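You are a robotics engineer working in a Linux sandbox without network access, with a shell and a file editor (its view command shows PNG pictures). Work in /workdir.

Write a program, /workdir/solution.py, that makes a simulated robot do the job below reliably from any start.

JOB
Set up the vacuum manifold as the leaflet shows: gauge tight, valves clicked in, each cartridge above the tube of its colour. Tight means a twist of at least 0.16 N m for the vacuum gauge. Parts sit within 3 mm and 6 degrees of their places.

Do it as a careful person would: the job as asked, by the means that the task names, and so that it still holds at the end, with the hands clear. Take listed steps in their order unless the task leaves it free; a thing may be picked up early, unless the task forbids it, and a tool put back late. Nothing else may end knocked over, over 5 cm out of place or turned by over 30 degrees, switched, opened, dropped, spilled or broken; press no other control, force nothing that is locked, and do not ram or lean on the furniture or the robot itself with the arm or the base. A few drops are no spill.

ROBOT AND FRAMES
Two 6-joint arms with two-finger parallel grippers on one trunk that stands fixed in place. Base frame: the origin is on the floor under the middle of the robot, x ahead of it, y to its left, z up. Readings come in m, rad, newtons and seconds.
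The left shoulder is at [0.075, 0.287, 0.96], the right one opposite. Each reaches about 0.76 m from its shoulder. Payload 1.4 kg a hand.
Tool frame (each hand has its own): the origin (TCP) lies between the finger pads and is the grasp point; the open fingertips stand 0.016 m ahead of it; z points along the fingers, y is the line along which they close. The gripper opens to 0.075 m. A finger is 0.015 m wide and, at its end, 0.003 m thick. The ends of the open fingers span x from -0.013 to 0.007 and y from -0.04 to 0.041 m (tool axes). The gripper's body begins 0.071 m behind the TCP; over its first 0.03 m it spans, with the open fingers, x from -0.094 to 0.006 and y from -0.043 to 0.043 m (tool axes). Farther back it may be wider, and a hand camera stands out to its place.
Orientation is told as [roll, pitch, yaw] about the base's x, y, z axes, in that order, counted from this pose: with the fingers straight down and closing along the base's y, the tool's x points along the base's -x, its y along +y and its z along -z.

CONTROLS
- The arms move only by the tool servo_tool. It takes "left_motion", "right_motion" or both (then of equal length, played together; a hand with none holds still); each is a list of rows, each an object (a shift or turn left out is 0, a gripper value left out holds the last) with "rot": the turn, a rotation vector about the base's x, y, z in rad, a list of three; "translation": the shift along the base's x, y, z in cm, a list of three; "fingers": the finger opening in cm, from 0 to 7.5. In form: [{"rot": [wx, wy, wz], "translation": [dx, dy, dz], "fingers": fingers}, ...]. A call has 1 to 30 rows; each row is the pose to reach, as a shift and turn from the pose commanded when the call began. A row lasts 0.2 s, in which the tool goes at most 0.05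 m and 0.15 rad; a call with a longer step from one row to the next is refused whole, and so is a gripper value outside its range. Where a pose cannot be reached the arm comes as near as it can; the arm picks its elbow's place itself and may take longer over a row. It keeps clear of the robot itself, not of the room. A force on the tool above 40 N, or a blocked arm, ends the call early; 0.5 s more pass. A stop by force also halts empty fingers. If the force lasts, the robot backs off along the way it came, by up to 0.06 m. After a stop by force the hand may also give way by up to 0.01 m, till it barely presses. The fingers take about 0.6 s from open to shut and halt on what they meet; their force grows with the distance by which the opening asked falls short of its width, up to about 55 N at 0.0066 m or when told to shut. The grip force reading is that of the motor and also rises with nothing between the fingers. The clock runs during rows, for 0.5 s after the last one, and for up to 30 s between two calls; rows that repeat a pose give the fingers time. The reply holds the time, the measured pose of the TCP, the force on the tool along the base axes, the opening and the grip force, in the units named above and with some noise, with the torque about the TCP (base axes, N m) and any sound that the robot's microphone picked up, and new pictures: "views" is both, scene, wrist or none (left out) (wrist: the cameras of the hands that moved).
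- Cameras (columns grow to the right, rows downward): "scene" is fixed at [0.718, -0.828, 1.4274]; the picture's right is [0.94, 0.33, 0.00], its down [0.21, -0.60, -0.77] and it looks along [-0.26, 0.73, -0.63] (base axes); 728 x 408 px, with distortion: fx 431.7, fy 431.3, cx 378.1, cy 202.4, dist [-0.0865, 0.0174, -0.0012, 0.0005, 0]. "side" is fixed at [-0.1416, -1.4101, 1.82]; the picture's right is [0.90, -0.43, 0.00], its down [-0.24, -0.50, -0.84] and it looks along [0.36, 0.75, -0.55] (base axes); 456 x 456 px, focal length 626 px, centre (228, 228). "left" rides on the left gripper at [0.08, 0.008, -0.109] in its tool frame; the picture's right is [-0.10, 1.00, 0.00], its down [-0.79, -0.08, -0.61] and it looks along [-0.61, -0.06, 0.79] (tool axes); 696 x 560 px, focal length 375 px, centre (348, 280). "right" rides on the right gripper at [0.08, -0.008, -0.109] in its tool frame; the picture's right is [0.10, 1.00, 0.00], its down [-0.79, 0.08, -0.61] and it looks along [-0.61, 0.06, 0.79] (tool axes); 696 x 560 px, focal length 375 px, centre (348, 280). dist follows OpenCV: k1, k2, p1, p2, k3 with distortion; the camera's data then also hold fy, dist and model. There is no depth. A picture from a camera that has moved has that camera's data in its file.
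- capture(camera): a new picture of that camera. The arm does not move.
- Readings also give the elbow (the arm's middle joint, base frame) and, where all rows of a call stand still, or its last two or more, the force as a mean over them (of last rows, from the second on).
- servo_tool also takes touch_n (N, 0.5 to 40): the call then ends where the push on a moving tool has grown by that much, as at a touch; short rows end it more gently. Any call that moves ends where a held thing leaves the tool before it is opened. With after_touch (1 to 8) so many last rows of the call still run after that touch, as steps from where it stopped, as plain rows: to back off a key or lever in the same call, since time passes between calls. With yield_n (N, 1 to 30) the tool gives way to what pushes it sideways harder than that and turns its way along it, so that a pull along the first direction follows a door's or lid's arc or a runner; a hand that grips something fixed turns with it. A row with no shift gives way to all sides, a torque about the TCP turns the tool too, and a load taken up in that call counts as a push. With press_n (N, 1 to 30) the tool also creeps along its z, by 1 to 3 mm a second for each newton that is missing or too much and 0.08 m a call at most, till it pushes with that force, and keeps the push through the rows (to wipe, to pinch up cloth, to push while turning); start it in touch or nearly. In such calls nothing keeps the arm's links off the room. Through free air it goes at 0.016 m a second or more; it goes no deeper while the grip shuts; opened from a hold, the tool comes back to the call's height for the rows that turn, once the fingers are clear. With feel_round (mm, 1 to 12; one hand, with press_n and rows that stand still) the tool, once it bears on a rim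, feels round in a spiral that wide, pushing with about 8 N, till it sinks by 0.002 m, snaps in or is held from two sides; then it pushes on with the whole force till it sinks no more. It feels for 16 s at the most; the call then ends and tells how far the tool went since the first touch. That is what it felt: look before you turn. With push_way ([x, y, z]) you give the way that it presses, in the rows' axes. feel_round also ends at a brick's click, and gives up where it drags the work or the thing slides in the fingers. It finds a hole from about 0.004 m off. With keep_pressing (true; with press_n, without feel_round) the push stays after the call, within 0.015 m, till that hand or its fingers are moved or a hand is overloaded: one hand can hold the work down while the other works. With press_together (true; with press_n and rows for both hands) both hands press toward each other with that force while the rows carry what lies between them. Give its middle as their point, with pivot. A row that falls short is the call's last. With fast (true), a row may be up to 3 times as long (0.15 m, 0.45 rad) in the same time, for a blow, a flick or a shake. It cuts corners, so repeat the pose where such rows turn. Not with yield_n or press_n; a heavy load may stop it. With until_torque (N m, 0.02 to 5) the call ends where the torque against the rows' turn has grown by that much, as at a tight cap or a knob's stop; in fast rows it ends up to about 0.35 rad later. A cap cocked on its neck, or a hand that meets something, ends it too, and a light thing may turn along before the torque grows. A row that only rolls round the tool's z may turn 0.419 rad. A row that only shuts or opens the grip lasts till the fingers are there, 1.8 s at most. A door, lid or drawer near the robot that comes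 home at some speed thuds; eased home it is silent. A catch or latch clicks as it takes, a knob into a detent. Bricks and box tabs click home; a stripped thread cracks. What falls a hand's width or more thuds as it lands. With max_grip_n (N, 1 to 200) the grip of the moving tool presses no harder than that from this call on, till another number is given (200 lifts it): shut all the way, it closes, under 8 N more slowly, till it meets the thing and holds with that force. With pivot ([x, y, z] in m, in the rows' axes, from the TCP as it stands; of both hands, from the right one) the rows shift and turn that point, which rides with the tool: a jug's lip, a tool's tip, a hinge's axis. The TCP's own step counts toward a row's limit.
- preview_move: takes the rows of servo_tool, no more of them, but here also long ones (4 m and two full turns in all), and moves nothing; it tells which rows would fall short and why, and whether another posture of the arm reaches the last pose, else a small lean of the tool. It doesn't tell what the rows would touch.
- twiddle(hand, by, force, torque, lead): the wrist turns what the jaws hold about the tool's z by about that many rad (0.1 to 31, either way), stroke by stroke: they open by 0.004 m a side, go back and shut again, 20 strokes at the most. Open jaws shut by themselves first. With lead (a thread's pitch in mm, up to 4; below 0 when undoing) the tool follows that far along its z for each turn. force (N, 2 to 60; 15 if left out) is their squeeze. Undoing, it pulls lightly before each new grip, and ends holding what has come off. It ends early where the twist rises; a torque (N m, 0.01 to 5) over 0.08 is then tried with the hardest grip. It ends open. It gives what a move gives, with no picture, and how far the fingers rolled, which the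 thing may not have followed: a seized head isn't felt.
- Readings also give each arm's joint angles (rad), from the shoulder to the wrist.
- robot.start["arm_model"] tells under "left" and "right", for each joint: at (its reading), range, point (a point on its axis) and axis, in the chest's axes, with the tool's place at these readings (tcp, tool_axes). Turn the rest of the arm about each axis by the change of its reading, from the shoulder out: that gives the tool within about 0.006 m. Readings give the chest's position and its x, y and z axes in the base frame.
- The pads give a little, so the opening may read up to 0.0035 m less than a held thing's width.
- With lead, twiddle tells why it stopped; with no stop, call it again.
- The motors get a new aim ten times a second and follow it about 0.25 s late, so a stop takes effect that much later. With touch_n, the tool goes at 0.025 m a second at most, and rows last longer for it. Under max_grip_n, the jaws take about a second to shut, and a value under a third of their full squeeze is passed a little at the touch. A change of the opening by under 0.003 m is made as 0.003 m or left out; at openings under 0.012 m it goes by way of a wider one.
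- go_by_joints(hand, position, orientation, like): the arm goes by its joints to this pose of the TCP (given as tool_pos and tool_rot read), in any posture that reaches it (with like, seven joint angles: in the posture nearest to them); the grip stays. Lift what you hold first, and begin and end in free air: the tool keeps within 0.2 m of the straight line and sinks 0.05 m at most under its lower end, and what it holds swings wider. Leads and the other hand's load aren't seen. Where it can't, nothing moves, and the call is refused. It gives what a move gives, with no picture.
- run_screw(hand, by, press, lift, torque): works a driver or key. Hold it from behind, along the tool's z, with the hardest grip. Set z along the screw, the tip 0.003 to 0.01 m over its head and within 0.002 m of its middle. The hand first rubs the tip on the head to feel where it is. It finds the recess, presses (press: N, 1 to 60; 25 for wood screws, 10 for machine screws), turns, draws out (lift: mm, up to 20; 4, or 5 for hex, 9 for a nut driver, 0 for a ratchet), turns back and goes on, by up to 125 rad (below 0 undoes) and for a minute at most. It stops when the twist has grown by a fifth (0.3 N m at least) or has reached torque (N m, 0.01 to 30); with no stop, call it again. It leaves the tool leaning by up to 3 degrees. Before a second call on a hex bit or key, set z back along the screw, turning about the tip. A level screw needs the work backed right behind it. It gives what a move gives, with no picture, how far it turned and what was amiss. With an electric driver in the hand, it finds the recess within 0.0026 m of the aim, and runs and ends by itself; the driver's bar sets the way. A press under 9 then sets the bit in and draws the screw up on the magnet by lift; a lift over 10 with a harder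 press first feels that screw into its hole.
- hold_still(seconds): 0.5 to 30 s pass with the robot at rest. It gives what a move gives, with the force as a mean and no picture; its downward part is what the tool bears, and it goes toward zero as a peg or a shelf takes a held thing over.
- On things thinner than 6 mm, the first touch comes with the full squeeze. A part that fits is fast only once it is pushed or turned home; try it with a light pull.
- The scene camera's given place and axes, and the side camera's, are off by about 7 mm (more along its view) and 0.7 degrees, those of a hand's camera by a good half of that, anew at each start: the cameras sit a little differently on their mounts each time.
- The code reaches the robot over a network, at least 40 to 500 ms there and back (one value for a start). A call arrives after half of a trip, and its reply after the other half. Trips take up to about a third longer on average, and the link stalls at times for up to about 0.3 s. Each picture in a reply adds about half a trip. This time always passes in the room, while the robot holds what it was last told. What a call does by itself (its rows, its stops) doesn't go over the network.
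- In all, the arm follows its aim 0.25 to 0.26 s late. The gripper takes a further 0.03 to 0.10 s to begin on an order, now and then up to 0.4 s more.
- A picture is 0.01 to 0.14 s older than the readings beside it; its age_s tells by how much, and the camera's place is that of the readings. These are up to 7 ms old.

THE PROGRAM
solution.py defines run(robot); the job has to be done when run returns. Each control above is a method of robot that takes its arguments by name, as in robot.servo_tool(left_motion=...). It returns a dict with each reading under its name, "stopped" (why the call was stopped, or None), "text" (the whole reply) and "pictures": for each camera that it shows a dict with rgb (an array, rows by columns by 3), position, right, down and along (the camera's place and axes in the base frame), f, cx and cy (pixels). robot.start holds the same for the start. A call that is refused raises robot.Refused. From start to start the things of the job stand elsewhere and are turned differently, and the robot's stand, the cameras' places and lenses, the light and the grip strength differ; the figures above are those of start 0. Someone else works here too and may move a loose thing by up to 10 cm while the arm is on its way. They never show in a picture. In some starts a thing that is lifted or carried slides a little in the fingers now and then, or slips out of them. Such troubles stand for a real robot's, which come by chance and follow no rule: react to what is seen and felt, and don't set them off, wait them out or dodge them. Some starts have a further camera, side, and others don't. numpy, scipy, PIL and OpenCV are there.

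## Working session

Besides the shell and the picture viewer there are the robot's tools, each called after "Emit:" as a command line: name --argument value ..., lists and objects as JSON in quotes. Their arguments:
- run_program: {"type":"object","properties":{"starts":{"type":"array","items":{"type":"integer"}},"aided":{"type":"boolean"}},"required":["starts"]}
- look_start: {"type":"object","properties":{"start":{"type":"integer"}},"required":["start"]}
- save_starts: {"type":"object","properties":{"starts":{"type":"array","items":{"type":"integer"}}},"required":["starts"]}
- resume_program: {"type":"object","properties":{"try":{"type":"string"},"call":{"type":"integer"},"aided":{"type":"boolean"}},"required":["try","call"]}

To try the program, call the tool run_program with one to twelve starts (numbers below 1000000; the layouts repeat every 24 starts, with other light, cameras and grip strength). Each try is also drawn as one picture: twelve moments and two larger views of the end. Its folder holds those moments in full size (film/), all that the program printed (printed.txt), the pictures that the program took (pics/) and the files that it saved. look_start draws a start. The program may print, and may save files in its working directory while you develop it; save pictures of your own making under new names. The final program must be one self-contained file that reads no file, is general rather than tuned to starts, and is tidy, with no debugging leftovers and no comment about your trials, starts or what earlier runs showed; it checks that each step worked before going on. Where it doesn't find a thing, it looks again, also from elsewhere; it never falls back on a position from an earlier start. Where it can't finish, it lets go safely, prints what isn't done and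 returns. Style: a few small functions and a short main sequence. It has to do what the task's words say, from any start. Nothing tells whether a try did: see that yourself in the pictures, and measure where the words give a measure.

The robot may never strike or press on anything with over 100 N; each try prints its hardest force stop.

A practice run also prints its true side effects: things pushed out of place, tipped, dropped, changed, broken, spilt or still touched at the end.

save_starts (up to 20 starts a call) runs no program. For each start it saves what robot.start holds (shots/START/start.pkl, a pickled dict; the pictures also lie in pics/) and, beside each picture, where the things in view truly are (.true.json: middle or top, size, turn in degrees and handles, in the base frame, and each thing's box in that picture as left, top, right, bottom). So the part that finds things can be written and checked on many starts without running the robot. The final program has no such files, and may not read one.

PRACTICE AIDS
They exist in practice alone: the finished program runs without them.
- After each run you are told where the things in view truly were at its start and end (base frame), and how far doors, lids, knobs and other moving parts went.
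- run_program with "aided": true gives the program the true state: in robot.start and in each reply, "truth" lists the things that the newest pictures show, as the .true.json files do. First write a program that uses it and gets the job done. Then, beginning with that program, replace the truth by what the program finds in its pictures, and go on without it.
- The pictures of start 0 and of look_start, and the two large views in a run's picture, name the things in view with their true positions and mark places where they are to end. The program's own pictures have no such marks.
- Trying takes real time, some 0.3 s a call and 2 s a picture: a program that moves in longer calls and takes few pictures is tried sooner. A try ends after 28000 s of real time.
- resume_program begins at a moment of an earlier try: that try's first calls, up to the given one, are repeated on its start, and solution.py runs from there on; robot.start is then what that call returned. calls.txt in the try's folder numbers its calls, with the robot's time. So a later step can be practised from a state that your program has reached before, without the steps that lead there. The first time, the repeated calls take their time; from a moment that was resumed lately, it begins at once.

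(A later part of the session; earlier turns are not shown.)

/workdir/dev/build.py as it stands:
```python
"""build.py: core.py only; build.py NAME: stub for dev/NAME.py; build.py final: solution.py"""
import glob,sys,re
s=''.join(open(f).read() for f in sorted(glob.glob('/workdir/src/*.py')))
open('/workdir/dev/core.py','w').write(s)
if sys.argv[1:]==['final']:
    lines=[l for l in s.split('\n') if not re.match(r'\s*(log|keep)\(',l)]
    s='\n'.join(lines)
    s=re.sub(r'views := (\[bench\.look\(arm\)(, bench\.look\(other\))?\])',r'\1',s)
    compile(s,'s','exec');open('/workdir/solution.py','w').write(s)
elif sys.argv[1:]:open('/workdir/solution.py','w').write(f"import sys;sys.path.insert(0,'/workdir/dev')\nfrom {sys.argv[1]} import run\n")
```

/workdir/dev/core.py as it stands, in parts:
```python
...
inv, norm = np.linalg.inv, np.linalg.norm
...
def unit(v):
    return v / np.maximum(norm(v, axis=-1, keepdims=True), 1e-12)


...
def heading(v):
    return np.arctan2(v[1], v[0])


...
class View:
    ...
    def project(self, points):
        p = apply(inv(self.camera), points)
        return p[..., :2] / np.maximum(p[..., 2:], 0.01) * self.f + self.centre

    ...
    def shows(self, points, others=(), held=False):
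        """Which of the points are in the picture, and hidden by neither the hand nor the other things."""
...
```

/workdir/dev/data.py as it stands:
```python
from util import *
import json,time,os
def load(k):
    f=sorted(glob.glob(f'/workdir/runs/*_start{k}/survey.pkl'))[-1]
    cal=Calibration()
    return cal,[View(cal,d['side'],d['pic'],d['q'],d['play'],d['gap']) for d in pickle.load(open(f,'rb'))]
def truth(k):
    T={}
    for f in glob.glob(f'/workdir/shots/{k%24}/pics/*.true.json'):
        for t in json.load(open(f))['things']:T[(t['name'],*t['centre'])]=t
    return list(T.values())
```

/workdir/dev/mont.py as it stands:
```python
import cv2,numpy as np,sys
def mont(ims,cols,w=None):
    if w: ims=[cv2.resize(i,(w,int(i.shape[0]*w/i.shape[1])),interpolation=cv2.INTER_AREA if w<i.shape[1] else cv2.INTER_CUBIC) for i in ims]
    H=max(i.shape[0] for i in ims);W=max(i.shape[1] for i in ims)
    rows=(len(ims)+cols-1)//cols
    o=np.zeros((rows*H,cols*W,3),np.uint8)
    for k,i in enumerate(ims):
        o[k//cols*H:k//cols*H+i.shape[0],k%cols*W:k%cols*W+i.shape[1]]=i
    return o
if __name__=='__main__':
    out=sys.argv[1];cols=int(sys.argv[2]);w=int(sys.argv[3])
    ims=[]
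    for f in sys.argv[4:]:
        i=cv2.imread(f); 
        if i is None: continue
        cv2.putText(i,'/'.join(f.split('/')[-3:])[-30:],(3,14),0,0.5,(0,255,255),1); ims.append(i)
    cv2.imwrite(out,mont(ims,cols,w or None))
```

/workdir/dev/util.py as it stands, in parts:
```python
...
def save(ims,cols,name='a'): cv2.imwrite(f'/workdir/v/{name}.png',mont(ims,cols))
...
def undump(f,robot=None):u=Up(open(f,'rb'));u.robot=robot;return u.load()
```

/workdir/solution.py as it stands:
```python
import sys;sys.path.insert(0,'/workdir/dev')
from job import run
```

```bash
cd /workdir; cat src/h_bench.py; sed -n 1,200p src/i_handling.py
```

```text
# ---------------------------------------------------------------- the bench

PARK = np.array([-0.6, 0.1, 1.8, 1.4, 1.5, 0.0])
SURVEY = np.array([[-0.1, 0.2, 1.8, 0.6, 2.0, -1.4], [-0.3, 0.4, 1.3, 1.4, 1.5, -0.9], [-0.4, 0.2, 1.8, 1.4, 1.4, -0.5],
                   [-0.4, 0.4, 1.5, 1.1, 1.4, 1.2], [-0.3, 0.0, 2.0, 0.8, 1.3, 1.3], [0.4, -0.1, 2.2, 1.1, 2.2, -1.2],
                   [0.3, 0.6, 1.2, 1.4, 1.7, -0.4], [0.8, 0.4, 1.5, 1.3, 1.8, -0.3], [0.8, 0.6, 1.2, 1.3, 2.2, -1.5],
                   [0.9, 0.6, 1.2, 0.8, 1.8, -1.3], [0.7, 0.2, 1.9, 0.5, 1.2, 1.5], [0.5, 0.6, 1.2, 1.1, 0.9, 1.4]])
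SLIPS = [(turn(y=angle), shift(z=along * MM)) for angle in (0, -0.15, 0.15, -0.3, 0.3, -0.5, 0.5) for along in (0, -7, 7)]


class Bench:
    """The two arms and what they know of the things on the table."""

    def __init__(self, robot):
        self.calibration, self.random = Calibration(), np.random.default_rng(0)
        self.arms = [Arm(robot, side, self.calibration) for side in SIGN]
        self.kit = [Thing(shape, np.eye(4)) for shape in KIT]
        self.surveys, self.surveying, self.home = 0, False, None
        for thing in self.kit:
            thing.lose()

    @property
    def things(self):
        return [thing for thing in self.kit if not thing.root.lost]

    def other(self, arm):
        return self.arms[arm is self.arms[0]]

    def loose(self, shape):
        if things := [thing for thing in self.things if thing.shape is shape and not thing.holder]:
            return things
        raise Astray(f"no {shape.name} is to be seen")

    def room(self, arm, *postures, squeeze=0.0):
        """The room for an arm, with the other one where it is or in the given postures."""
        other, things = self.other(arm), self.kit + [UNSEEN] if self.surveying else self.things
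        body = [piece for posture in postures or [other.posture] for piece in other.body(posture, other.gap)]
        return Room(arm, FURNITURE + [thing for thing in things if thing is not arm.held], body, squeeze)

    def swing(self, arm, posture):
        """Swings an arm to a posture if there is a free way; tells whether there was."""
        way = [] if norm(posture - arm.posture) < 0.03 else self.room(arm).route(posture)
        if way:
            arm.follow(way)
        return way is not None

    def travel(self, arm, posture):
        """Swings an arm to a posture; the other one makes way if it has to."""
        other = self.other(arm)
        for moves in [], [(other, PARK)], [(arm, PARK), (other, PARK)]:
            if all(self.swing(*move) for move in moves + [(arm, posture)]):
                return
        raise NoWay(f"the {arm.side} arm finds no free way")

    def look(self, arm):
        view, other = arm.look(), self.other(arm)
        view.blockers = other.body(other.posture, other.gap)
        return view

    def observe(self, arm, points, postures=(), across=None, but=()):
        """Takes an arm to where its camera sees the points well, clear of the other arm's coming postures."""
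        room, mount, other = self.room(arm, *postures), self.calibration.mount(arm.side), self.other(arm)
        blockers = other.body(other.posture, other.gap) + [thing for thing in self.things if thing not in but]
        postures = [arm.posture] + [arm.solve(camera @ inv(mount)) for camera in cameras_on(points.mean(0), self.random)]
        ways, good = [], [(np.inf, PARK)]
        for posture in (posture for posture in postures if posture is not None and arm.leeway(posture).min() > 0.05):
            camera = arm.tool(posture) @ mount
            (x, y, z), ray = apply(inv(camera), points).T, unit(points.mean(0) - camera[:3, 3])
            framed = (np.abs(x) < 0.8 * z) & (0.15 * z < -y) & (-y < 0.65 * z)
            cost = 8 * abs(z.mean()) + 8 * (1 - framed.mean()) + 2 * (ray[2] + 0.5) ** 2 + 0.4 * norm(posture - arm.posture) ** 0.25
            ways.append((cost + (0 if across is None else 2 * (unit(ray[:2]) @ unit(across[:2])) ** 2), posture, camera))
        for cost, posture, camera in itertools.takewhile(lambda way: way[0] < good[0][0] + 0.1, sorted(ways, key=COST)):
            if room.gaps(posture, arm.gap).min() > 10 * MM:
                cost += 5 * np.any([thing.hides(camera[:3, 3], points) for thing in blockers], axis=0).mean()
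                good = sorted(good + [(cost, posture)], key=COST)
        for _, posture in good[:3] + good[-1:]:
            if self.swing(arm, posture):
                break

    def refit(self, arm, views, things, reaches=(12, 8, 5, 3, 2, 1.5)):
        """Fits things, and what the arm holds, to views of which the first is that arm's own."""
        if part := arm.held:
            part.holder, things, before = views[0], things + [part], part.local
        adjust(views, things, reaches, self.things, slack=3)
        if part and part.match < 0.55:
            for guess in [twist @ part.local @ along for twist, along in SLIPS]:
                way = alternative(views, part, guess, self.things)
                if way.match > part.match + 0.05 and way.seen > 0.6 * part.seen:
                    part.local, part.match = way.local, way.match
            adjust(views, things, reaches[2:], self.things, slack=3)
            if part.match < 0.55 and len(views) == 1 and part.shape in SLIM:
                part.local = before
        for thing in things:
            if thing.shape is VALVE and not thing.mounted:
                check_ends(views, thing, self.things)
        if part:
            part.holder = arm
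        arm.residue = views[0].residue

    def assembly(self, thing):
        """A thing and all that is mounted on it, ready to be fitted as one."""
        parts = [part for part in self.things if part is not thing and part.root is thing]
        for part in parts:
            part.doubt = SNUG
        thing.doubt = UPRIGHT
        return [thing] + parts

    def survey(self):
        """Views all over the table, each time from other places, and of where missing things were last."""
        views, self.surveying = [], True
        for arm in (arm for arm in self.arms if not arm.held):
            with suppress(NoWay):
                self.travel(self.other(arm), PARK)
            postures = SURVEY + self.random.normal(0, 0.12 * bool(self.surveys), SURVEY.shape)
            for posture in postures[::-SIGN[arm.side]]:
                with suppress(NoWay):
                    if arm.leeway(posture).min() > -0.02 and self.room(arm).gaps(posture, OPEN).min() > 10 * MM:
                        self.travel(arm, posture)
                        views.append(self.look(arm))
            for thing in [thing for thing in self.kit if thing.lost and thing.centre[2] > TABLE][:2]:
                with suppress(NoWay):
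                    self.observe(arm, thing.centre + 0.06 * circle(8))
                    views.append(self.look(arm))
        self.surveys, self.surveying = self.surveys + 1, False
        return views


def cameras_on(target, random):
    """Camera poses all round a point, which have it in the clear part of their picture."""
    for bearing, dip, roll, distance in random.uniform((0, 0.15, 0, 0.17), (2 * np.pi, 1.3, 2 * np.pi, 0.45), (4000, 4)):
        ray = np.array([np.cos(bearing) * np.cos(dip), np.sin(bearing) * np.cos(dip), -np.sin(dip)])
        yield frame(UP, ray, target - distance * ray) @ turn(z=roll) @ turn(x=-0.36)


def best_match(parts):
    """How well an assembly is borne out: by its base or, in the glass tank's stead, by the rack or the cover."""
    return max(part.match for part in parts if part is parts[0] or part.shape in (RACK, COVER) and part.seen > 50)


def confirmed(views, thing, things):
    """Whether the views still show a thing, or the cover on it, about where it was."""
    face = next((other for other in things if other.holder is thing and other.shape is COVER), thing)
    others = [other for other in things if other is not face]
    again = fitted(views, Thing(face.shape, face.pose, freedom(face.shape)), others)
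    if again.match < 0.65 and face is not thing:
        ways = lying(views, COVER, [other for other in others if other.root is not thing], BENCH, face.pose[2, 3], UPRIGHT, 3)
        again = max([again] + [way for way in ways if way.pose[:3, 0] @ face.pose[:3, 0] > 0], key=lambda way: way.match)
    if there := again.match > (0.5 if thing.shape is TANK else 0.65):
        thing.local = again.pose @ inv(face.pose) @ thing.pose
    return there


def take_stock(bench):
    """Looks the table over and finds anew each loose thing that is missing or has moved."""
    views = bench.survey()
    for found in calibrate(views) if not bench.things else ():
        bench.kit[KIT.index(found.shape)] = found
    for shape in dict.fromkeys(KIT):
        loose = sorted((thing for thing in bench.kit if thing.shape is shape and not thing.holder), key=lambda thing: not thing.lost)
        if missing := [thing for thing in loose if thing.lost or not confirmed(views, thing, bench.things)]:
            others = [thing for thing in bench.things if thing.root not in missing]
            for thing, found in zip(missing, search(views, shape, others, [thing.pose for thing in missing])):
                log("found", shape.name, found.match, found.centre, found.pose[2, 2], (found.centre - thing.centre) * (thing.centre[2] > TABLE) / MM)
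                thing.local, thing.lost = found.local, False
    log("stock", len(views), "missing", [thing.shape.name for thing in bench.kit if thing.lost], stock=views)


# ---------------------------------------------------------------- taking up

IN_HAND = np.array([0.002, 0.0005, 0.002, 0.02, 0.06, 0.02])
LEAST_MATCH, LIGHT_GRIP, FULL_GRIP = 0.4, 25, 200


def plan_for(bench, parts, goal):
    """The easiest plan that brings one of the parts to the goal, or None; and the safest ways to take one up."""
    for pick_limit, limit in (5, 8), (25, 14):
        ways = safest(picks(bench, parts, pick_limit))
        if plan := finish(ways, goal, limit):
            break
    return plan, ways


def risky(plan):
    """Whether the grip may well drive a small part off rather than take it."""
    return plan.part.shape in SLIM and plan.pick.cost > 7 + 2 * plan.part.losses


def neighbours(bench, part, within):
    return [thing for thing in bench.things if thing is not part and not thing.holder
            and thing.shape not in (TANK, LEAFLET) and separation(part, thing) < within]


def spot(bench, arm, part):
    """Fits a part and its neighbours to a close look; gives the motion from where it was thought to be."""
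    before, parts, views = part.pose, bench.assembly(part), [bench.look(arm)]
    bench.refit(arm, views, parts)
    log("spot", part.match, part.seen, (part.pose - before)[:3, 3] / MM, np.degrees(rotvec(part.pose @ inv(before))), views=views, things=parts)
    alone = part.shape is not TANK and not part.mounted
    if best_match(parts) < max(LEAST_MATCH, alone * (0.65 - 0.1 * part.losses)):
        part.local = part.local @ inv(part.pose) @ before
        if len(parts) == 1:
            part.lose()
        raise Astray(f"the {part.shape.name} isn't where it was")
    for thing in neighbours(bench, part, 40 * MM) if part.pose[2, 2] < 0.9 else ():
        again = fitted(views, Thing(thing.shape, thing.pose), [other for other in bench.things if other is not thing])
        log("  neighbour", thing.shape.name, again.match, again.seen, (again.pose - thing.pose)[:3, 3] / MM)
        if again.match > 0.55 and again.seen > 30:
            thing.local = again.local
    return part.pose @ inv(before)


def approach(bench, plan):
    """Brings the hand to a part as planned, by a look from close by; gives its station there.

    Where only the very fingertips get hold of a lying part, they are set down on the table.
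    """
    if any(arm.held for arm in bench.arms):
        raise NoWay("a hand is still full")
    arm, part, pick = plan.room.arm, plan.part, plan.pick
    log("plan", part.shape.name, arm.side, plan.cost, plan.hold.point / MM, plan.hold.cost, plan.pick.cost)
    arm.opening, arm.heard = min(pick.opening, OPEN), ""
    arm.failed.append(pick.tool)
    bench.travel(arm, arm.reach(pick.tool @ shift(z=-BACK)))
    moved = spot(bench, arm, part)
    tool, far = moved @ pick.tool, norm((moved @ pick.tool - pick.tool)[:3, 3]) > 12 * MM or norm(rotvec(moved)) > 0.25
    if far or crowding(bench.room(arm, PARK, squeeze=1.5 * MM), tool, pick.opening, 0) == np.inf:
        raise Trouble(f"the {part.shape.name} lies otherwise than it seemed")
    sunk = TABLE - fingertips(tool, arm.opening)[:, 2].min()
    try:
        arm.glide(tool @ shift(z=-BACK / 2), calm=False)
        if sunk > max(0, 3 * MM - pick.short):
            arm.settle(shift(z=sunk + MM) @ tool, 1.5 * MM)
            arm.glide(tool, push=(-2 * UP, 16 * MM * UP))
        else:
            arm.settle(tool, 1.5 * MM)
    except Trouble:
        arm.glide(tool @ shift(z=-BACK), calm=False)
        raise
    return pick._replace(tool=tool, part=moved @ pick.part)


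def grasp(bench, plan, force):
    arm, pick = plan.room.arm, approach(bench, plan)
    arm.grip(0, force)
    log("grip", arm.gap / MM, (arm.pose - pick.tool)[:3, 3] / MM)
    if not 0.65 * plan.hold.width < arm.gap < plan.hold.width + 5 * MM:
        let_go(arm, max(pick.opening, arm.gap + 6 * MM))
        raise Trouble(f"the grip on the {plan.part.shape.name} failed")
    arm.failed.pop()
    return arm, pick


def let_go(arm, opening):
    """Opens the hand where it is, without strain, and draws it back."""
    tool, arm.droop = arm.pose, np.zeros(6)
    with suppress(NoWay):
        arm.glide(tool, calm=False)
    arm.grip(opening)
    arm.glide(tool @ shift(z=-BACK), calm=False)


def lift(bench, arm):
    arm.glide(shift(z=rise_from(bench.things, arm.held.pose)) @ arm.pose, calm=False)


def take(bench, plan):
    part = plan.part
    arm, part.source = grasp(bench, plan, FULL_GRIP if part.shape in (RACK, COVER) else LIGHT_GRIP)
    past_stem = (plan.hold.width - arm.gap) / 2 * (part.shape is VALVE)
    part.local, part.holder, part.doubt, arm.held = inv(plan.hold.grip) @ shift(z=-past_stem), arm, IN_HAND, part
    lift(bench, arm)
    bench.refit(arm, views := [bench.look(arm)], [])
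    log("in hand", arm.gap / MM, part.match, part.seen, (part.local - inv(plan.hold.grip))[:3, 3] / MM, np.degrees(rotvec(part.local @ plan.hold.grip)), views=views, things=[part])
    return arm


def fetch(bench, shape, goal):
    """Takes up a loose part of this shape in a way that suits the goal; gives the arm."""
    for arm in bench.arms:
        if arm.held and arm.held.shape is shape:
            return arm
    for _ in range(5):
        plan, ways = plan_for(bench, bench.loose(shape), goal)
        part = ways[0].part if ways else bench.loose(shape)[0]
        near = [thing for thing in neighbours(bench, part, 25 * MM) if thing.shape in (*CARTRIDGES, VALVE, GAUGE)]
        if all(way.pick.cost > 5 for way in ways) and (easier := picks(bench, near, 7)):
            relocate(bench, easier[0].part)
        elif plan and not risky(plan):
            return take(bench, plan)
        else:
            relocate(bench, part, goal)
    raise Trouble(f"no grip on the {shape.name} suits its place")


# ---------------------------------------------------------------- putting in

ASIDE = np.vstack([np.zeros(3), 1.5 * MM * circle(6)])
PROUD = {GAUGE: 4.3 * MM, VALVE: 2.5 * MM}
TILTS = (-5, 40, 1, 1), (-5, 18, 1, 1), (4, 18, 1, 1), (4, 6, 1, 0), (2, -23, 1, 0), (0, -25, 0, 0)


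def put_station(bench, arm, goal):
    """How the arm gets what it holds to the goal, if need be with a squeeze; or None."""
    grip = inv(arm.held.local)
    station_in = partial(station, shape=arm.held.shape, pose=goal, hold=Hold(0, grip, grip[:3, 3], arm.gap), limit=np.inf)
    return station_in(bench.room(arm, PARK)) or station_in(bench.room(arm, PARK, squeeze=2 * MM))


def way_in(room, put, depth):
    """The tool poses that take the held part through its seat's mouth. The rack goes in rolled, its far end first."""
    arm, grip, ways = room.arm, inv(put.part) @ put.tool, []
    far = -np.sign(grip[0, 3])
    for roll in (0.45, -0.45) if arm.held.shape is RACK else ():
        poses = [put.part @ shift(far * x * MM, 0, depth + z * MM) @ turn(y=0.1 * far * dipped) @ turn(x=roll * rolled) @ grip
                 for x, z, rolled, dipped in TILTS]
        postures = [arm.solve(pose) for pose in poses]
        if all(posture is not None and room.gaps(posture, arm.gap).min() > 0 for posture in postures):
            ways.append((-min(arm.leeway(posture).min() for posture in postures), poses))
    return min(ways, key=COST)[1] if ways else [shift(z=depth + z * MM) @ put.tool for z in (2.5, -1)]


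def landmarks(bench, base):
    """The things by which a seat is found in the pictures."""
    things = [base.holder, base] if base.shape is VALVE else [base]
    things += [thing for thing in bench.things if thing.holder is base and thing.shape is RACK]
    for thing in things:
        thing.doubt = SNUG if thing.shape is VALVE else KNOWN
    return things


def line_up(bench, arm, base, seat, depth):
    """Brings the held part over its seat, by the cameras of both hands; gives the tool's station, or None."""
    part, other, marks = arm.held, bench.other(arm), landmarks(bench, base)
    if not (put := put_station(bench, arm, base.pose @ seat)):
        raise NoWay(f"the {part.shape.name} lies badly in the hand")
    seat, rise, over = inv(base.pose) @ put.part, rise_from(bench.things, put.part), shift(z=depth + 12 * MM)
    poses = shift(z=rise) @ put.tool, put.tool, put.tool @ shift(z=-BACK), *way_in(bench.room(arm, PARK), put, depth)[::4]
    coming = [arm.reach(pose) for pose in poses]
    bench.travel(arm, coming[0])
    arm.glide(over @ put.tool)
    foot = part.shape.skin[part.shape.skin[:, 2] < 30 * MM]
    mouth = np.vstack([apply(shift(z=z) @ put.part, foot[::1 + len(foot) // 20]) for z in (0, depth)])
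    bench.observe(other, mouth, coming, mouth.mean(0) - (arm.pose @ MOUNTS[arm.side])[:3, 3], (part, *marks))
    for _ in range(4):
        bench.refit(arm, views := [bench.look(arm), bench.look(other)], marks)
        tool, miss = base.pose @ seat @ inv(part.local), inv(over @ base.pose @ seat) @ part.pose
        log("line up", part.match, [mark.match for mark in marks], miss[:3, 3] / MM, np.degrees(rotvec(miss)), "vs plan", (tool - put.tool)[:3, 3] / MM, views=views, things=[part, *marks])
        if best_match(marks) < LEAST_MATCH:
            raise Astray(f"the {marks[0].shape.name} isn't where it was")
        if part.match < 0.3:
            raise NoWay(f"it isn't clear how the {part.shape.name} lies in the hand")
        if norm((tool - put.tool)[:3, 3]) > 12 * MM or norm(rotvec(tool @ inv(put.tool))) > 0.15:
            break
        if norm(miss[:3, 3]) < 3 * MM:
            return put._replace(tool=tool, part=base.pose @ seat)
        arm.settle(over @ tool, 1.5 * MM)
    return None


def lower(bench, arm, put, depth, asides):
    """Lowers the held part into its seat, a little aside each time that it catches; tells whether it is in."""
    def sinks(poses, height):
        for way, push in (poses, None), (poses[-1:], (-2 * UP, arm.held.local[:3, 3])):
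            arm.glide(*way, push=push, step=4 * MM)
            log("  lowered", height / MM, bool(push), (arm.held.pose - put.part)[:3, 3] / MM, np.degrees(rotvec(arm.held.pose @ inv(put.part))))
```

```bash
cd /workdir; sed -n 200,420p src/i_handling.py
```

```text
            log("  lowered", height / MM, bool(push), (arm.held.pose - put.part)[:3, 3] / MM, np.degrees(rotvec(arm.held.pose @ inv(put.part))))
            if (arm.held.pose - put.part)[2, 3] < height - 2 * MM * (not push):
                return True
        return False

    path = way_in(bench.room(arm), put, depth)
    inside = min(depth - 2.2 * MM, (path[-1] - put.tool)[2, 3] + 5 * MM)
    for aside in asides:
        first, *onward, last = [shift(*aside) @ pose for pose in (*path, shift(z=-MM) @ put.tool)]
        arm.settle(first, 0.8 * MM)
        if sinks(onward, inside) and sinks([last], PROUD.get(arm.held.shape, MM) + 2 * MM):
            return True
        arm.glide(shift(z=depth + 5 * MM) @ last, calm=False)
    arm.glide(shift(z=depth + 12 * MM) @ put.tool)
    return False


def insert(bench, arm, base, seat, depth):
    """Puts the held part into a seat of that depth; gives the tool's station."""
    for spread in 1, 1, 2, 2:
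        if (put := line_up(bench, arm, base, seat, depth)) and lower(bench, arm, put, depth, spread * ASIDE):
            return put
    raise NoWay(f"the {arm.held.shape.name} doesn't go in")


# ---------------------------------------------------------------- setting aside

SPARE_AREA = np.array([[0.31, -0.46], [0.60, 0.44]])


def spare_places(bench, part, keep_clear=()):
    """Free places for a part, those first where it lies best for the next grip."""
    others = [thing for thing in bench.things if thing is not part] + list(keep_clear)
    if part.shape in TUBES:
        slots = (bench.loose(STAND)[0].pose @ slot for slot in SLOTS)
        yield from (slot for slot in slots if overlap(Thing(part.shape, slot), others) < 0.4)
        return
    heights = np.array([thing.pose[2, 3] - TABLE + thing.shape.bounds[1, 2] * max(thing.pose[2, 2], 0.2) for thing in others])
    needs, places = 15 * MM + heights.clip(max=0.11) * (0.1 if part.shape in (COVER, RACK) else 0.7), []
    for x, y, yaw in bench.random.uniform((*SPARE_AREA[0], -np.pi), (*SPARE_AREA[1], np.pi), (3000, 3)):
        out = min((np.array([x, y, 0.96]) - shoulder(side) for side in SIGN), key=norm)
        best = bench.kit[KIT.index(TANK)].pose[:3, 0] if part.shape in (COVER, RACK) else unit(out)
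        along = best @ turn(z=yaw)[:3, 0]
        awry = 0 if part.shape is GAUGE else 1 - (along if part.shape is COVER else max(along, -0.9 * along))
        places.append((4 * awry + ((norm(out) - 0.38) / 0.1) ** 2, shift(x, y) @ turn(z=yaw) @ resting(part.shape)))
    for _, place in sorted(places, key=COST):
        points = apply(place, part.shape.skin[::3])
        inside = (points[:, :2] > SPARE_AREA[0] - 20 * MM).all() and (points[:, :2] < SPARE_AREA[1] + 20 * MM).all()
        if inside and all(other.distance(points, need).min() >= need for other, need in zip(others, needs)):
            yield place


def set_down(bench, arm, places):
    """Leaves what the arm holds at the first of the places that it can reach, or else where it came from."""
    part = arm.held
    put = next((put for put in map(partial(put_station, bench, arm), places) if put and put.cost < 12), part.source)
    if part.shape in TUBES and put is not part.source:
        stand = bench.loose(STAND)[0]
        put = insert(bench, arm, stand, inv(stand.pose) @ put.part, 16 * MM)
    else:
        bench.travel(arm, arm.reach(shift(z=rise_from(bench.things, put.part)) @ put.tool))
        bench.refit(arm, [bench.look(arm)], [])
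        level, sunk = put.part @ inv(part.local), TABLE - apply(put.tool @ part.local, part.shape.skin)[:, 2].min()
        arm.glide(shift(z=max(sunk, 0)) @ put.tool if put is part.source or arm.solve(level) is None else level)
    part.local, part.holder, arm.held = put.part, None, None
    let_go(arm, put.opening)
    log("set down", part.shape.name, part.centre)


def sweeps(bench, part):
    """Paths of the fingertips that sweep a lying part into freer room, the best first.

    They come down behind it or, where it lies along a wall, wedge in between.
    """
    ways, foot, top = [], part.centre * (1, 1, 0) + (TABLE + 2 * MM) * UP, 2 * (part.centre[2] - TABLE) * UP
    for way in circle(16):
        ghosts = [Thing(part.shape, shift(*length * MM * way) @ part.pose) for length in (15, 30, 45, 80)]
        gaps = [min(separation(ghost, other) for other in bench.things) for ghost in ghosts]
        astray, endwise = norm(ghosts[2].centre[:2] - ghosts[2].centre[:2].clip(*SPARE_AREA)), abs(way @ part.pose[:3, 2])
        back = foot - way * MM * np.sum(part.distance(part.centre - np.outer(np.arange(50) * MM, way)) < 0)
        cost = 10 * MM * (endwise + bench.random.random()) + astray - np.clip(gaps[2:], 0, 30 * MM).mean()
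        for extra, above, below in ((0, -7, -7), (10 * MM, 2.5, 6))[:(min(gaps[:3]) > -MM) * (1 + (endwise < 0.5))]:
            path = np.array([back + top + above * MM * way, back + below * MM * way, back + 38 * MM * way])
            if min(thing.distance(path).min() for thing in bench.things) > MM:
                ways.append((cost + extra, path))
    return [path for _, path in sorted(ways, key=COST)]


def sweep(bench, part):
    """Sweeps a small part out of a nook or nearer with the shut fingertips, if there is a way."""
    part.lose()
    rooms = [bench.room(arm, PARK) for arm in bench.arms]
    leans = sorted(bench.random.uniform((-0.9, -0.9, -np.pi), (0.9, 0.9, np.pi), (400, 3)), key=lambda lean: norm(lean[:2]))
    for path, (x, y, yaw), room in itertools.product(sweeps(bench, part)[:8], leans, rooms):
        tools = [shift(*tip) @ turn(x, y) @ turn(z=yaw) @ DOWN @ shift(z=-16 * MM) for tip in path]
        if all(strain(room.arm, tool, 0) < 3 and crowding(room, tool, 2 * MM, 0) < 3 for tool in tools):
            pick = approach(bench, Plan(0, room, part, Hold(0, None, path[0], 0), Station(0, tools[0], 2 * MM, part.pose, 0), None))
            tools = [shift(*(pick.tool - tools[0])[:2, 3]) @ tool for tool in tools]
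            room.arm.glide(tools[1], push=(-UP, np.zeros(3)), step=3 * MM)
            room.arm.glide(tools[2], push=(-UP, np.zeros(3)), step=3 * MM)
            room.arm.glide(tools[2] @ shift(z=-BACK), calm=False)
            part.local = shift(*(path[2] - path[0])[:2] / 2) @ part.pose
            log("swept", part.shape.name, path[2] - path[0], tools[0][:3, 2])
            raise Astray(f"the {part.shape.name} had to be swept nearer")
    part.lost = False


def relocate(bench, part, goal=None, keep_clear=()):
    """Moves a part to where it is out of the way, and easy to take for its goal."""
    def suits(plan):
        return goal is None or finish(picks(bench, [Thing(part.shape, plan.put.part)], SAFE), goal, 12)

    ways = safest(picks(bench, [part], 25))
    if part.shape in (*SLIM, GAUGE) and part.centre[2] < TABLE + 18 * MM and all(risky(way) for way in ways):
        sweep(bench, part)
    plans = (finish(ways, place, ways[0].cost + 5) for place in spare_places(bench, part, keep_clear) if ways)
    plans, others = itertools.tee(itertools.islice(filter(None, plans), 25))
    if plan := next(filter(suits, plans), None) or next(others, None):
        return set_down(bench, take(bench, plan), itertools.chain([plan.put.part], spare_places(bench, part, keep_clear)))
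    raise Astray(f"no hand gets at the {part.shape.name}")


# ---------------------------------------------------------------- sliding the tank

WORK_DISTANCE, NEAR_ENOUGH, FEET = 0.40, 25 * MM, 116 * MM


def inspect(bench, tank):
    """Looks at the tank and at all that is mounted on it with both cameras."""
    parts = bench.assembly(tank)
    points = np.vstack([apply(part.pose, part.shape.skin[::60]) for part in parts])
    for arm in bench.arms:
        bench.observe(arm, points, but=parts)
    before, views = tank.local, [bench.look(arm) for arm in bench.arms]
    for reaches in (12, 8, 5, 3, 2, 1.5), (35, 25, 18, 12, 8, 5, 3, 2, 1.5):
        bench.refit(bench.arms[0], views, parts, reaches)
        log("inspect", tank.pose[:2, 3], np.degrees(heading(tank.pose[:3, 0])), (tank.pose - before)[:2, 3] / MM, [(part.shape.name[:7], round(part.match, 2), part.seen) for part in parts], views=views, things=parts)
        if best_match(parts) > 0.55:
            break
    if best_match(parts) < LEAST_MATCH:
        tank.local = before
        raise Astray("the tank isn't where it was")
    for part in parts:
        if part.shape in CARTRIDGES and part.seen > 20 and part.match < 0.25:
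            part.lose()
            raise Astray(f"the {part.shape.name} has left its valve")


def slide(bench, arm, tank, goal, force, opening):
    """Slides the tank, which the hand grips or touches, over the table to the goal."""
    start = arm.pose
    end = goal @ inv(tank.pose) @ start
    way = (end - start)[:3, 3]
    with suppress(Trouble):
        arm.glide(end, calm=False, push=(force * unit(way) + 1.5 * UP, np.zeros(3)), step=3 * MM)
    tank.local = blend(tank.pose, goal, (arm.pose - start)[:3, 3] @ way / (way @ way))
    log("slid", way / MM, (arm.pose - start)[:3, 3] / MM, np.degrees(rotvec(arm.pose @ inv(start))), "force", np.array(arm.reply[arm.side + "_ft_force"]))
    let_go(arm, opening)
    inspect(bench, tank)


def draw_near(bench, tank):
    """Draws the open tank towards the robot, so that the hands reach its top and the parts behind it."""
    stands = [thing for thing in bench.things if thing.shape is STAND]
    ghosts = (Thing(TANK, shift(x=-way) @ tank.pose) for way in np.arange(0, tank.pose[0, 3] - WORK_DISTANCE, 5 * MM))
    lane = list(itertools.takewhile(lambda ghost: all(separation(stand, ghost) > 8 * MM for stand in stands), ghosts))
    if len(lane) * 5 * MM < NEAR_ENOUGH or any(thing.shape is COVER and thing.holder for thing in bench.kit):
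        return
    lane, bench.home = lane[::-6], tank.pose if bench.home is None else bench.home
    for part in [thing for thing in bench.things if thing.shape in (*SLIM, GAUGE, COVER) and not thing.holder]:
        need = (8 if part.shape is COVER else 22) * MM
        if separation(part, lane[0]) < need or min(separation(part, ghost) for ghost in lane) < 6 * MM:
            relocate(bench, part, keep_clear=lane)
    if not (plan := plan_for(bench, [tank], lane[0].pose)[0]):
        raise Astray("no hand gets at the tank")
    bench.travel(bench.other(plan.room.arm), PARK)
    arm, pick = grasp(bench, plan, FULL_GRIP)
    slide(bench, arm, tank, lane[0].pose, 9.5, pick.opening)


def separation(one, other):
    return other.distance(apply(one.pose, one.shape.skin)).min()


def touches(end, front):
    """The ways to set the shut fingertips before one end of the tank's front wall."""
    point = np.array([108 * end, 47.5 * front, 50]) * MM
    before = shift(*point) @ turn(z=-front * np.pi / 2) @ shift(x=-10 * MM)
    return [Hold(2 * yaw ** 2 + (lean - 1.2) ** 2, before @ turn(z=yaw) @ turn(y=-lean) @ DOWN @ turn(z=spin) @ shift(z=-16 * MM), point, 0)
            for yaw in (0, -0.4, 0.4, -0.8, 0.8) for lean in (0.5, 0.6, 0.7, 0.9) for spin in (0, -0.8, 0.8, -1.57, 1.57)]


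def push_end(bench, tank, end, front, step):
    """Pushes one end of the tank away by a step, with the hand well clear of the cover; it turns about its other feet."""
    def drawback(plan):
        arm, tool = plan.room.arm, touch @ plan.pick.tool
        cost = plan.cost + strain(arm, tool, 0) + strain(arm, motion @ tool, 0)
        return cost if cost == np.inf else cost - 500 * Room(arm, bench.assembly(tank)[1:], [], 0).gaps(arm.reach(tool), 2 * MM).min(initial=1)

    pivot, touch = tank.pose @ shift(x=-end * FEET), shift(*-8 * MM * front * tank.pose[:3, 1])
    motion = pivot @ turn(z=-end * front * step / (2 * FEET)) @ inv(pivot)
    plan = min(picks(bench, [tank], 25, touches(end, front)), key=drawback, default=None)
    if not plan or drawback(plan) == np.inf:
        raise Astray("no hand gets at the tank")
    bench.travel(bench.other(plan.room.arm), PARK)
    arm, pick = plan.room.arm, approach(bench, plan._replace(pick=plan.pick._replace(opening=2 * MM)))
    arm.glide(touch @ pick.tool, calm=False)
    slide(bench, arm, tank, motion @ tank.pose, 8, pick.opening)


def push_back(bench):
    """Walks the tank back to where it stood, one end at a time."""
    for _ in range(8) if bench.home is not None else ():
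        tank, front = bench.loose(TANK)[0], -np.sign(bench.home[0, 1])
        misses = {end: front * apply(inv(bench.home) @ tank.pose, (end * FEET, 0, 0))[1] for end in (1, -1)}
        end = max(misses, key=misses.get)
        log("push back", misses[1] / MM, misses[-1] / MM, (tank.pose - bench.home)[:2, 3] / MM)
        if misses[end] < NEAR_ENOUGH:
            return
        push_end(bench, tank, end, front, min(misses[end] - 5 * MM, misses[end] - misses[-end] + 45 * MM))
```

```bash
cd /workdir; cat dev/harness.py | head -120; cat dev/util.py | head -60; tail -30 runs/043_start66/printed.txt
```

```text
from data import *
import traceback
class Proxy:
    def __init__(s,robot):s._r=robot;s.last=robot.start;s.n=0;s.start=robot.start;s.Refused=robot.Refused
    def __getattr__(s,name):
        f=getattr(s._r,name)
        def call(**k):
            r=f(**k);s.n+=1;s.last=r if 't' in r else s.last
            if r.get('stopped'):log('STOP',r['stopped'])
            for l in r['text'].split('\n'):
                if l.startswith('heard'):log('  ',l)
            return r
        return call
def which(robot):
    p=np.r_[robot.start['left_tool_pos'],robot.start['right_tool_pos']]
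    return min(range(24),key=lambda k:norm(p-np.r_[(d:=pickle.load(open(f'/workdir/shots/{k}/start.pkl','rb')))['left_tool_pos'],d['right_tool_pos']]))
def stocked(robot,k):
    cal,B=undump(f'/workdir/dev/x{k}.pkl')
    b=Bench(robot);b.calibration.values=cal.values;b.surveys=1
    for t in B:
        i=next(i for i,o in enumerate(b.kit) if o.shape is t.shape and o.lost);b.kit[i]=t
    return b
T0=time.time();CUR={}
def fmt(x):
    if isinstance(x,np.ndarray):return '['+' '.join('%g'%v for v in np.round(x,3 if np.abs(x).max()<1 else 1))+']'
    if isinstance(x,(list,tuple)):return '('+' '.join(map(fmt,x))+')'
    return '%g'%round(float(x),3 if abs(x)<.1 else 2) if isinstance(x,(float,np.floating)) else str(x)
def log(*a,views=None,things=None,stock=None,trouble=None):
    r=CUR['robot'];b=CUR['bench']
    line=' '.join(map(fmt,('[%d %ds %ds %ds]'%(r.n,getattr(r,'last',{}).get('t',0),time.time()-T0,time.process_time()),*a)))
    if trouble:line+=' @ '+'<'.join(f.name for f in traceback.extract_tb(trouble.__traceback__)[::-1])
    open('log.txt','a').write(line+'\n')
    if views:
        ims=[overlay(v,things,s=620,others=b.things,pad=25) for v in views];cv2.imwrite('o%04d.jpg'%r.n,mont(ims,2))
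    if stock:
        cv2.imwrite('stock%04d.jpg'%r.n,ortho(stock,b.things,box=(.78,.2,.58,-.6),g=.0015))
core.log=log
def keep(name,*extra):
    b,r=CUR['bench'],CUR['robot'];dump((b,r.n),'ck%04d.pkl'%r.n);log('CHECKPOINT',name,*extra)
core.keep=keep
def begin(robot,ck=None,stock=False):
    """fresh start (with stored stock), or a resumed one"""
    t=robot.start.get('t',-1);robot=Proxy(robot)
    if ck:b,robot.n=undump(glob.glob('/workdir/runs/%s_*/ck%s.pkl'%tuple(ck.split('/')))[0],robot)
    elif t==0:b=stocked(robot,which(robot)) if stock else Bench(robot)
    else:
        for f in sorted(glob.glob('/workdir/runs/*/ck*.pkl'),reverse=True):
            try:b,n=undump(f,robot)
            except Exception:continue
            if min(abs(a.reply['t']-t) for a in b.arms)<1e-6 and all(norm(np.subtract(a.reply[a.side+'_tool_pos'],robot.start[a.side+'_tool_pos']))<.004 for a in b.arms):break
        else:raise Exception('no checkpoint')
        robot.n=n;print('from',f)
    for a in b.arms:a.__dict__.setdefault('failed',[])
    CUR.update(bench=b,robot=robot);cv2.setNumThreads(1)
    return b
_refit=Bench.refit
def refit(b,arm,views,things,*a,**k):
    if CUR.get('record',1):dump((b,arm,views,things,CUR['robot'].last.get('truth')),'fit%04d.pkl'%CUR['robot'].n)
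    return _refit(b,arm,views,things,*a,**k)
Bench.refit=refit
_survey=Bench.survey
def survey(b):
    v=_survey(b)
    if CUR.get('record',1):dump((b,v),'sv%04d.pkl'%CUR['robot'].n)
    return v
Bench.survey=survey
def tru(name,near=None,cam='scene'):
    r=CUR['robot'];T=[t for t in r.capture(camera=cam).get('truth',[]) if name in t['name']]
    if near is not None:T=sorted(T,key=lambda t:norm(t['centre']-near))[:1]
    return [(t['centre'],t['yaw'],t['tilt']) for t in T]
def brief(r):
    return ' | '.join(l for l in r['text'].split('\n') if not any(k in l for k in('joint angles','elbow','chest','tool_rot','tool_pos')))
import sys,glob,pickle;sys.path.insert(0,'/workdir/dev')
from core import *
from mont import mont
np.set_printoptions(precision=4,suppress=True,linewidth=170)
COL={'any':(255,0,255),'dark':(0,255,255),'light':(0,0,255)}
def overlay(view,things,box=None,s=2,gain=1.3,others=(),pad=15):
    E=[visible_edges(view,t,list(things)+list(others)) for t in things]
    P=np.vstack([view.project(e[0]) for e in E]);L=np.concatenate([e[2] for e in E])
    if box is None:
        if not len(P):return np.zeros((10,10,3),np.uint8)
        a=np.maximum(P.min(0)-pad,0).astype(int);b=(P.max(0)+pad).astype(int);box=(*a,*b)
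    x0,y0,x1,y1=box
    im=view.rgb[y0:y1,x0:x1,::-1]
    if s>50: s=s/max(im.shape[:2])
    o=cv2.convertScaleAbs(cv2.resize(im,None,fx=s,fy=s,interpolation=cv2.INTER_CUBIC),alpha=gain)
    for p,l in zip(P,L):cv2.circle(o,tuple((((p-[x0,y0]+.5)*s-.5)*16).astype(int).tolist()),16,COL.get(l,(0,255,0)),-1,cv2.LINE_AA,4)
    return o
def save(ims,cols,name='a'): cv2.imwrite(f'/workdir/v/{name}.png',mont(ims,cols))
def recs(run): return [pickle.load(open(f,'rb')) for f in sorted(glob.glob(f'/workdir/runs/{run}*/rec_*.pkl'))]
def fit_shape(make,P,free,pairs,reach=3,iters=3):
    """pairs: (view,thing) ; make(P)->Shape"""
    for it in range(iters):
        sh=make(P);meas=[]
        for v,t in pairs:
            t.shape=sh;p,n,l=visible_edges(v,t,())
            if len(p)<3:meas.append(None);continue
            o,s=edge_offsets(v,p,n,l,reach);k=s>0.3
            meas.append(((v.project(p)+n*o[:,None])[k],n[k],v.project(p)[k],s[k]))
        def res(P):
            sh=make(P);out=[]
            for (v,t),m in zip(pairs,meas):
                if m is None:continue
                t.shape=sh;p,n,l=visible_edges(v,t,());u=v.project(p)
                if not len(u):out.append(np.zeros(len(m[0])));continue
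                d=m[2][:,None]-u[None];c=np.abs((d*n[None]).sum(2))*4+norm(d,axis=2)+30*(1-m[1]@n.T);j=c.argmin(1)
                out.append(np.where(c.min(1)<6,((m[0]-u[j])*n[j]).sum(1),np.nan))
            return np.concatenate(out)
        r=res(P);J=np.array([(res({**P,k:P[k]+0.1})-r)/0.1 for k in free]).T;J[~(np.abs(J)<8)]=0;r=np.nan_to_num(r,nan=9);d=np.zeros(len(free))
        for _ in range(5):
            w=1/(1+((r+J@d)/(0.25*reach))**2)**1.5;H=(J.T*w)@J+np.eye(len(free))*.5;d=-np.linalg.solve(H,(J.T*w)@r)
        for k,x in zip(free,d):P[k]+=x
    for v,t in pairs:t.shape=make(P)
    print({k:round(float(P[k]),2) for k in free},'med',np.median(np.abs(r)).round(2),len(r))
def ortho(V,things=(),box=(.75,.2,.55,-.6),g=.001,z=TABLE+.007):
    x,y=np.meshgrid(np.arange(box[0],box[1],-g),np.arange(box[2],box[3],-g),indexing='ij');G=np.dstack([x,y,x*0+z]);S=[]
    for v in V:
        u=v.project(G);s=v.sample(u);ok=(u>0).all(-1)&(cv2.remap(v.free,*np.moveaxis(u.astype(np.float32),-1,0),0)>0)
        if ok.any():s[~ok]=np.nan;S.append(s.astype(np.float16))
    import warnings;warnings.simplefilter('ignore')
    im=np.nan_to_num(np.nanmedian(np.array(S),0)).astype(np.float32);im=(im*170/np.percentile(im,85)).clip(0,255).astype(np.uint8)[...,::-1].copy()
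    px=lambda p:(int((box[2]-p[1])/g),int((box[0]-p[0])/g))
    for t in things:
        P=np.array([px(p) for p in apply(t.pose,t.shape.skin)]);cv2.polylines(im,[cv2.convexHull(P)],True,(255,0,255),1)
        cv2.circle(im,px(t.pose[:3,3]),2,(0,255,255),-1);cv2.putText(im,'%.2f'%t.match,tuple(np.add(px(t.centre),(8,0)).tolist()),0,.4,(255,255,0))
    return im
import core
SH={s.name:s for s in KIT}
class Pk(pickle.Pickler):
    def persistent_id(self,o):
        if isinstance(o,Shape) and o.name in SH:return o.name
assemble: the gauge isn't where it was
assemble: no gauge is to be seen
assemble: no gauge is to be seen
assemble: no gauge is to be seen
assemble: no gauge is to be seen
assemble: no gauge is to be seen
assemble: no gauge is to be seen
assemble: no gauge is to be seen
assemble: no gauge is to be seen
assemble: no gauge is to be seen
assemble: no gauge is to be seen
assemble: no gauge is to be seen
assemble: given up
```

```bash
cd /workdir/dev; cat data.py | head -50; sed -n 60,90p util.py; cat > gs.py <<'E'
from data import *
b,V=undump('/workdir/runs/043_start66/sv0300.pkl')
c=np.array([.54,.214,.758]);ims=[]
for v in V:
    if v.shows(c[None],b.things).all():
        u=v.project(c[None])[0];d=norm(v.camera[:3,3]-c);r=int(.035*v.f/d)
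        x,y=u.astype(int);im=v.rgb[max(y-r,0):y+r,max(x-r,0):x+r,::-1]
        im=cv2.convertScaleAbs(cv2.resize(im,(300,300),interpolation=cv2.INTER_CUBIC),alpha=1.5)
        e=unit(v.camera[:3,3]-c);cv2.putText(im,'%d el%d'%(np.degrees(heading(e)),np.degrees(np.arcsin(e[2]))),(3,15),0,.5,(0,255,255));ims.append(im)
save(ims,5)
E
OMP_NUM_THREADS=1 python3 build.py; OMP_NUM_THREADS=1 python3 gs.py
```

```text
from util import *
import json,time,os
def load(k):
    f=sorted(glob.glob(f'/workdir/runs/*_start{k}/survey.pkl'))[-1]
    cal=Calibration()
    return cal,[View(cal,d['side'],d['pic'],d['q'],d['play'],d['gap']) for d in pickle.load(open(f,'rb'))]
def truth(k):
    T={}
    for f in glob.glob(f'/workdir/shots/{k%24}/pics/*.true.json'):
        for t in json.load(open(f))['things']:T[(t['name'],*t['centre'])]=t
    return list(T.values())
        if isinstance(o,Shape) and o.name in SH:return o.name
        if type(o).__name__ in('Proxy','Fake'):return 'robot'
class Up(pickle.Unpickler):
    robot=None
    def persistent_load(self,n):return self.robot if n=='robot' else SH[n]
def dump(o,f):Pk(open(f,'wb')).dump(o)
def undump(f,robot=None):u=Up(open(f,'rb'));u.robot=robot;return u.load()
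```

View /workdir/v/a.png

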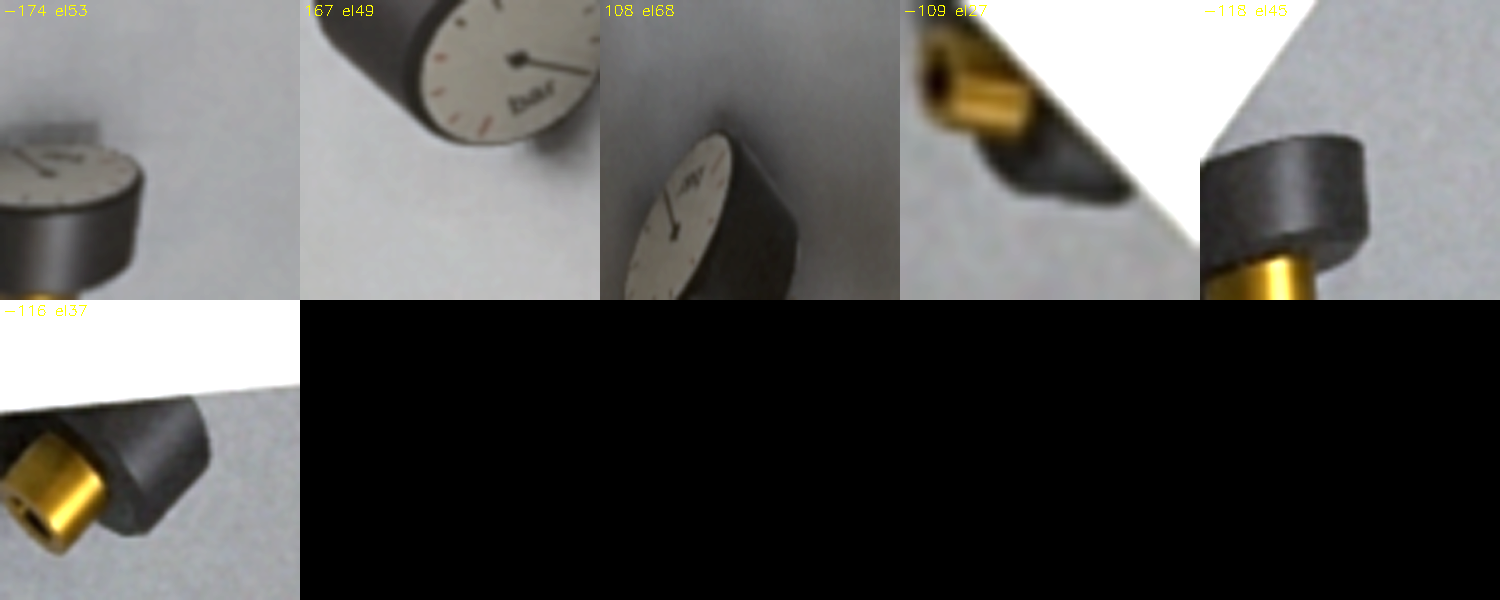

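```bash
cd /workdir; cp -r src src_bak_1630; grep -h "plan gauge" runs/0[34]*/log.txt | awk '{print $(NF-1)}' | sort | uniq -c; grep -l "gauge isn't where" runs/*/log.txt; grep -h -A3 "stroke" runs/043*/log.txt | grep stroke | cut -c1-80; cat dev/ed.py; cat dev/far.py | head -40; cat dev/job.py
```

```text
     10 0.082
     10 0.18
     16 0.33
      3 0.51
runs/043_start66/log.txt
[268 800s 1626s 147s] stroke 17 6
[274 737s 1564s 149s] stroke 18 7
[330 884s 1756s 156s] stroke 23 12
[295 869s 1728s 135s] stroke 19 8
[265 692s 1521s 133s] stroke 19 8
[255 710s 1495s 127s] stroke 16 5
[262 700s 1483s 146s] stroke 18 7
[249 699s 1480s 130s] stroke 15 4
[292 747s 1575s 153s] stroke 17 6
[518 1634s 2955s 170s] stroke 17 6
[271 705s 1528s 141s] stroke 17 6
def sub(f,a,b,n=1):
    f=f if f[0]=='/' else '/workdir/src/'+f+'.py'*(not f.endswith('.py'));s=open(f).read();assert s.count(a)>=1,(f,a);open(f,'w').write(s.replace(a,b) if n==0 else s.replace(a,b,n))
from harness import *
def run(robot):
    b=begin(robot,stock=True)
    def far(t):return min(norm((t.centre-shoulder(s))[:2]) for s in SIGN)
    def task(b):
        while True:
            v=max((t for t in b.kit if t.shape in (VALVE,*CARTRIDGES) and not t.lost and t.pose[2,2]<.9),key=far)
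            log('FAR',v.shape.name,far(v),v.centre)
            if far(v)<.615:return
            near=[t for t in neighbours(b,v,.025) if t.shape in (*CARTRIDGES,VALVE)]
            if all(w.pick.cost>5 for w in picks(b,[v],25)) and (e:=picks(b,near,7)):v=e[0].part
            relocate(b,v)
    def first(b):
        tank=b.loose(TANK)[0];mount(b,RACK,tank,(0,0,11),98);draw_near(b,tank)
    persist(b,first);keep('far');persist(b,task,6)
from harness import *
def tasks(b):
    for task in ((look_round,) if not b.surveys else ())+(assemble,empty_hands,push_back,park):persist(b,task)
    log('END',[t.shape.name for t in b.kit if not t.fast and t.shape not in (TANK,STAND,LEAFLET)])
def run(robot):tasks(begin(robot))
```

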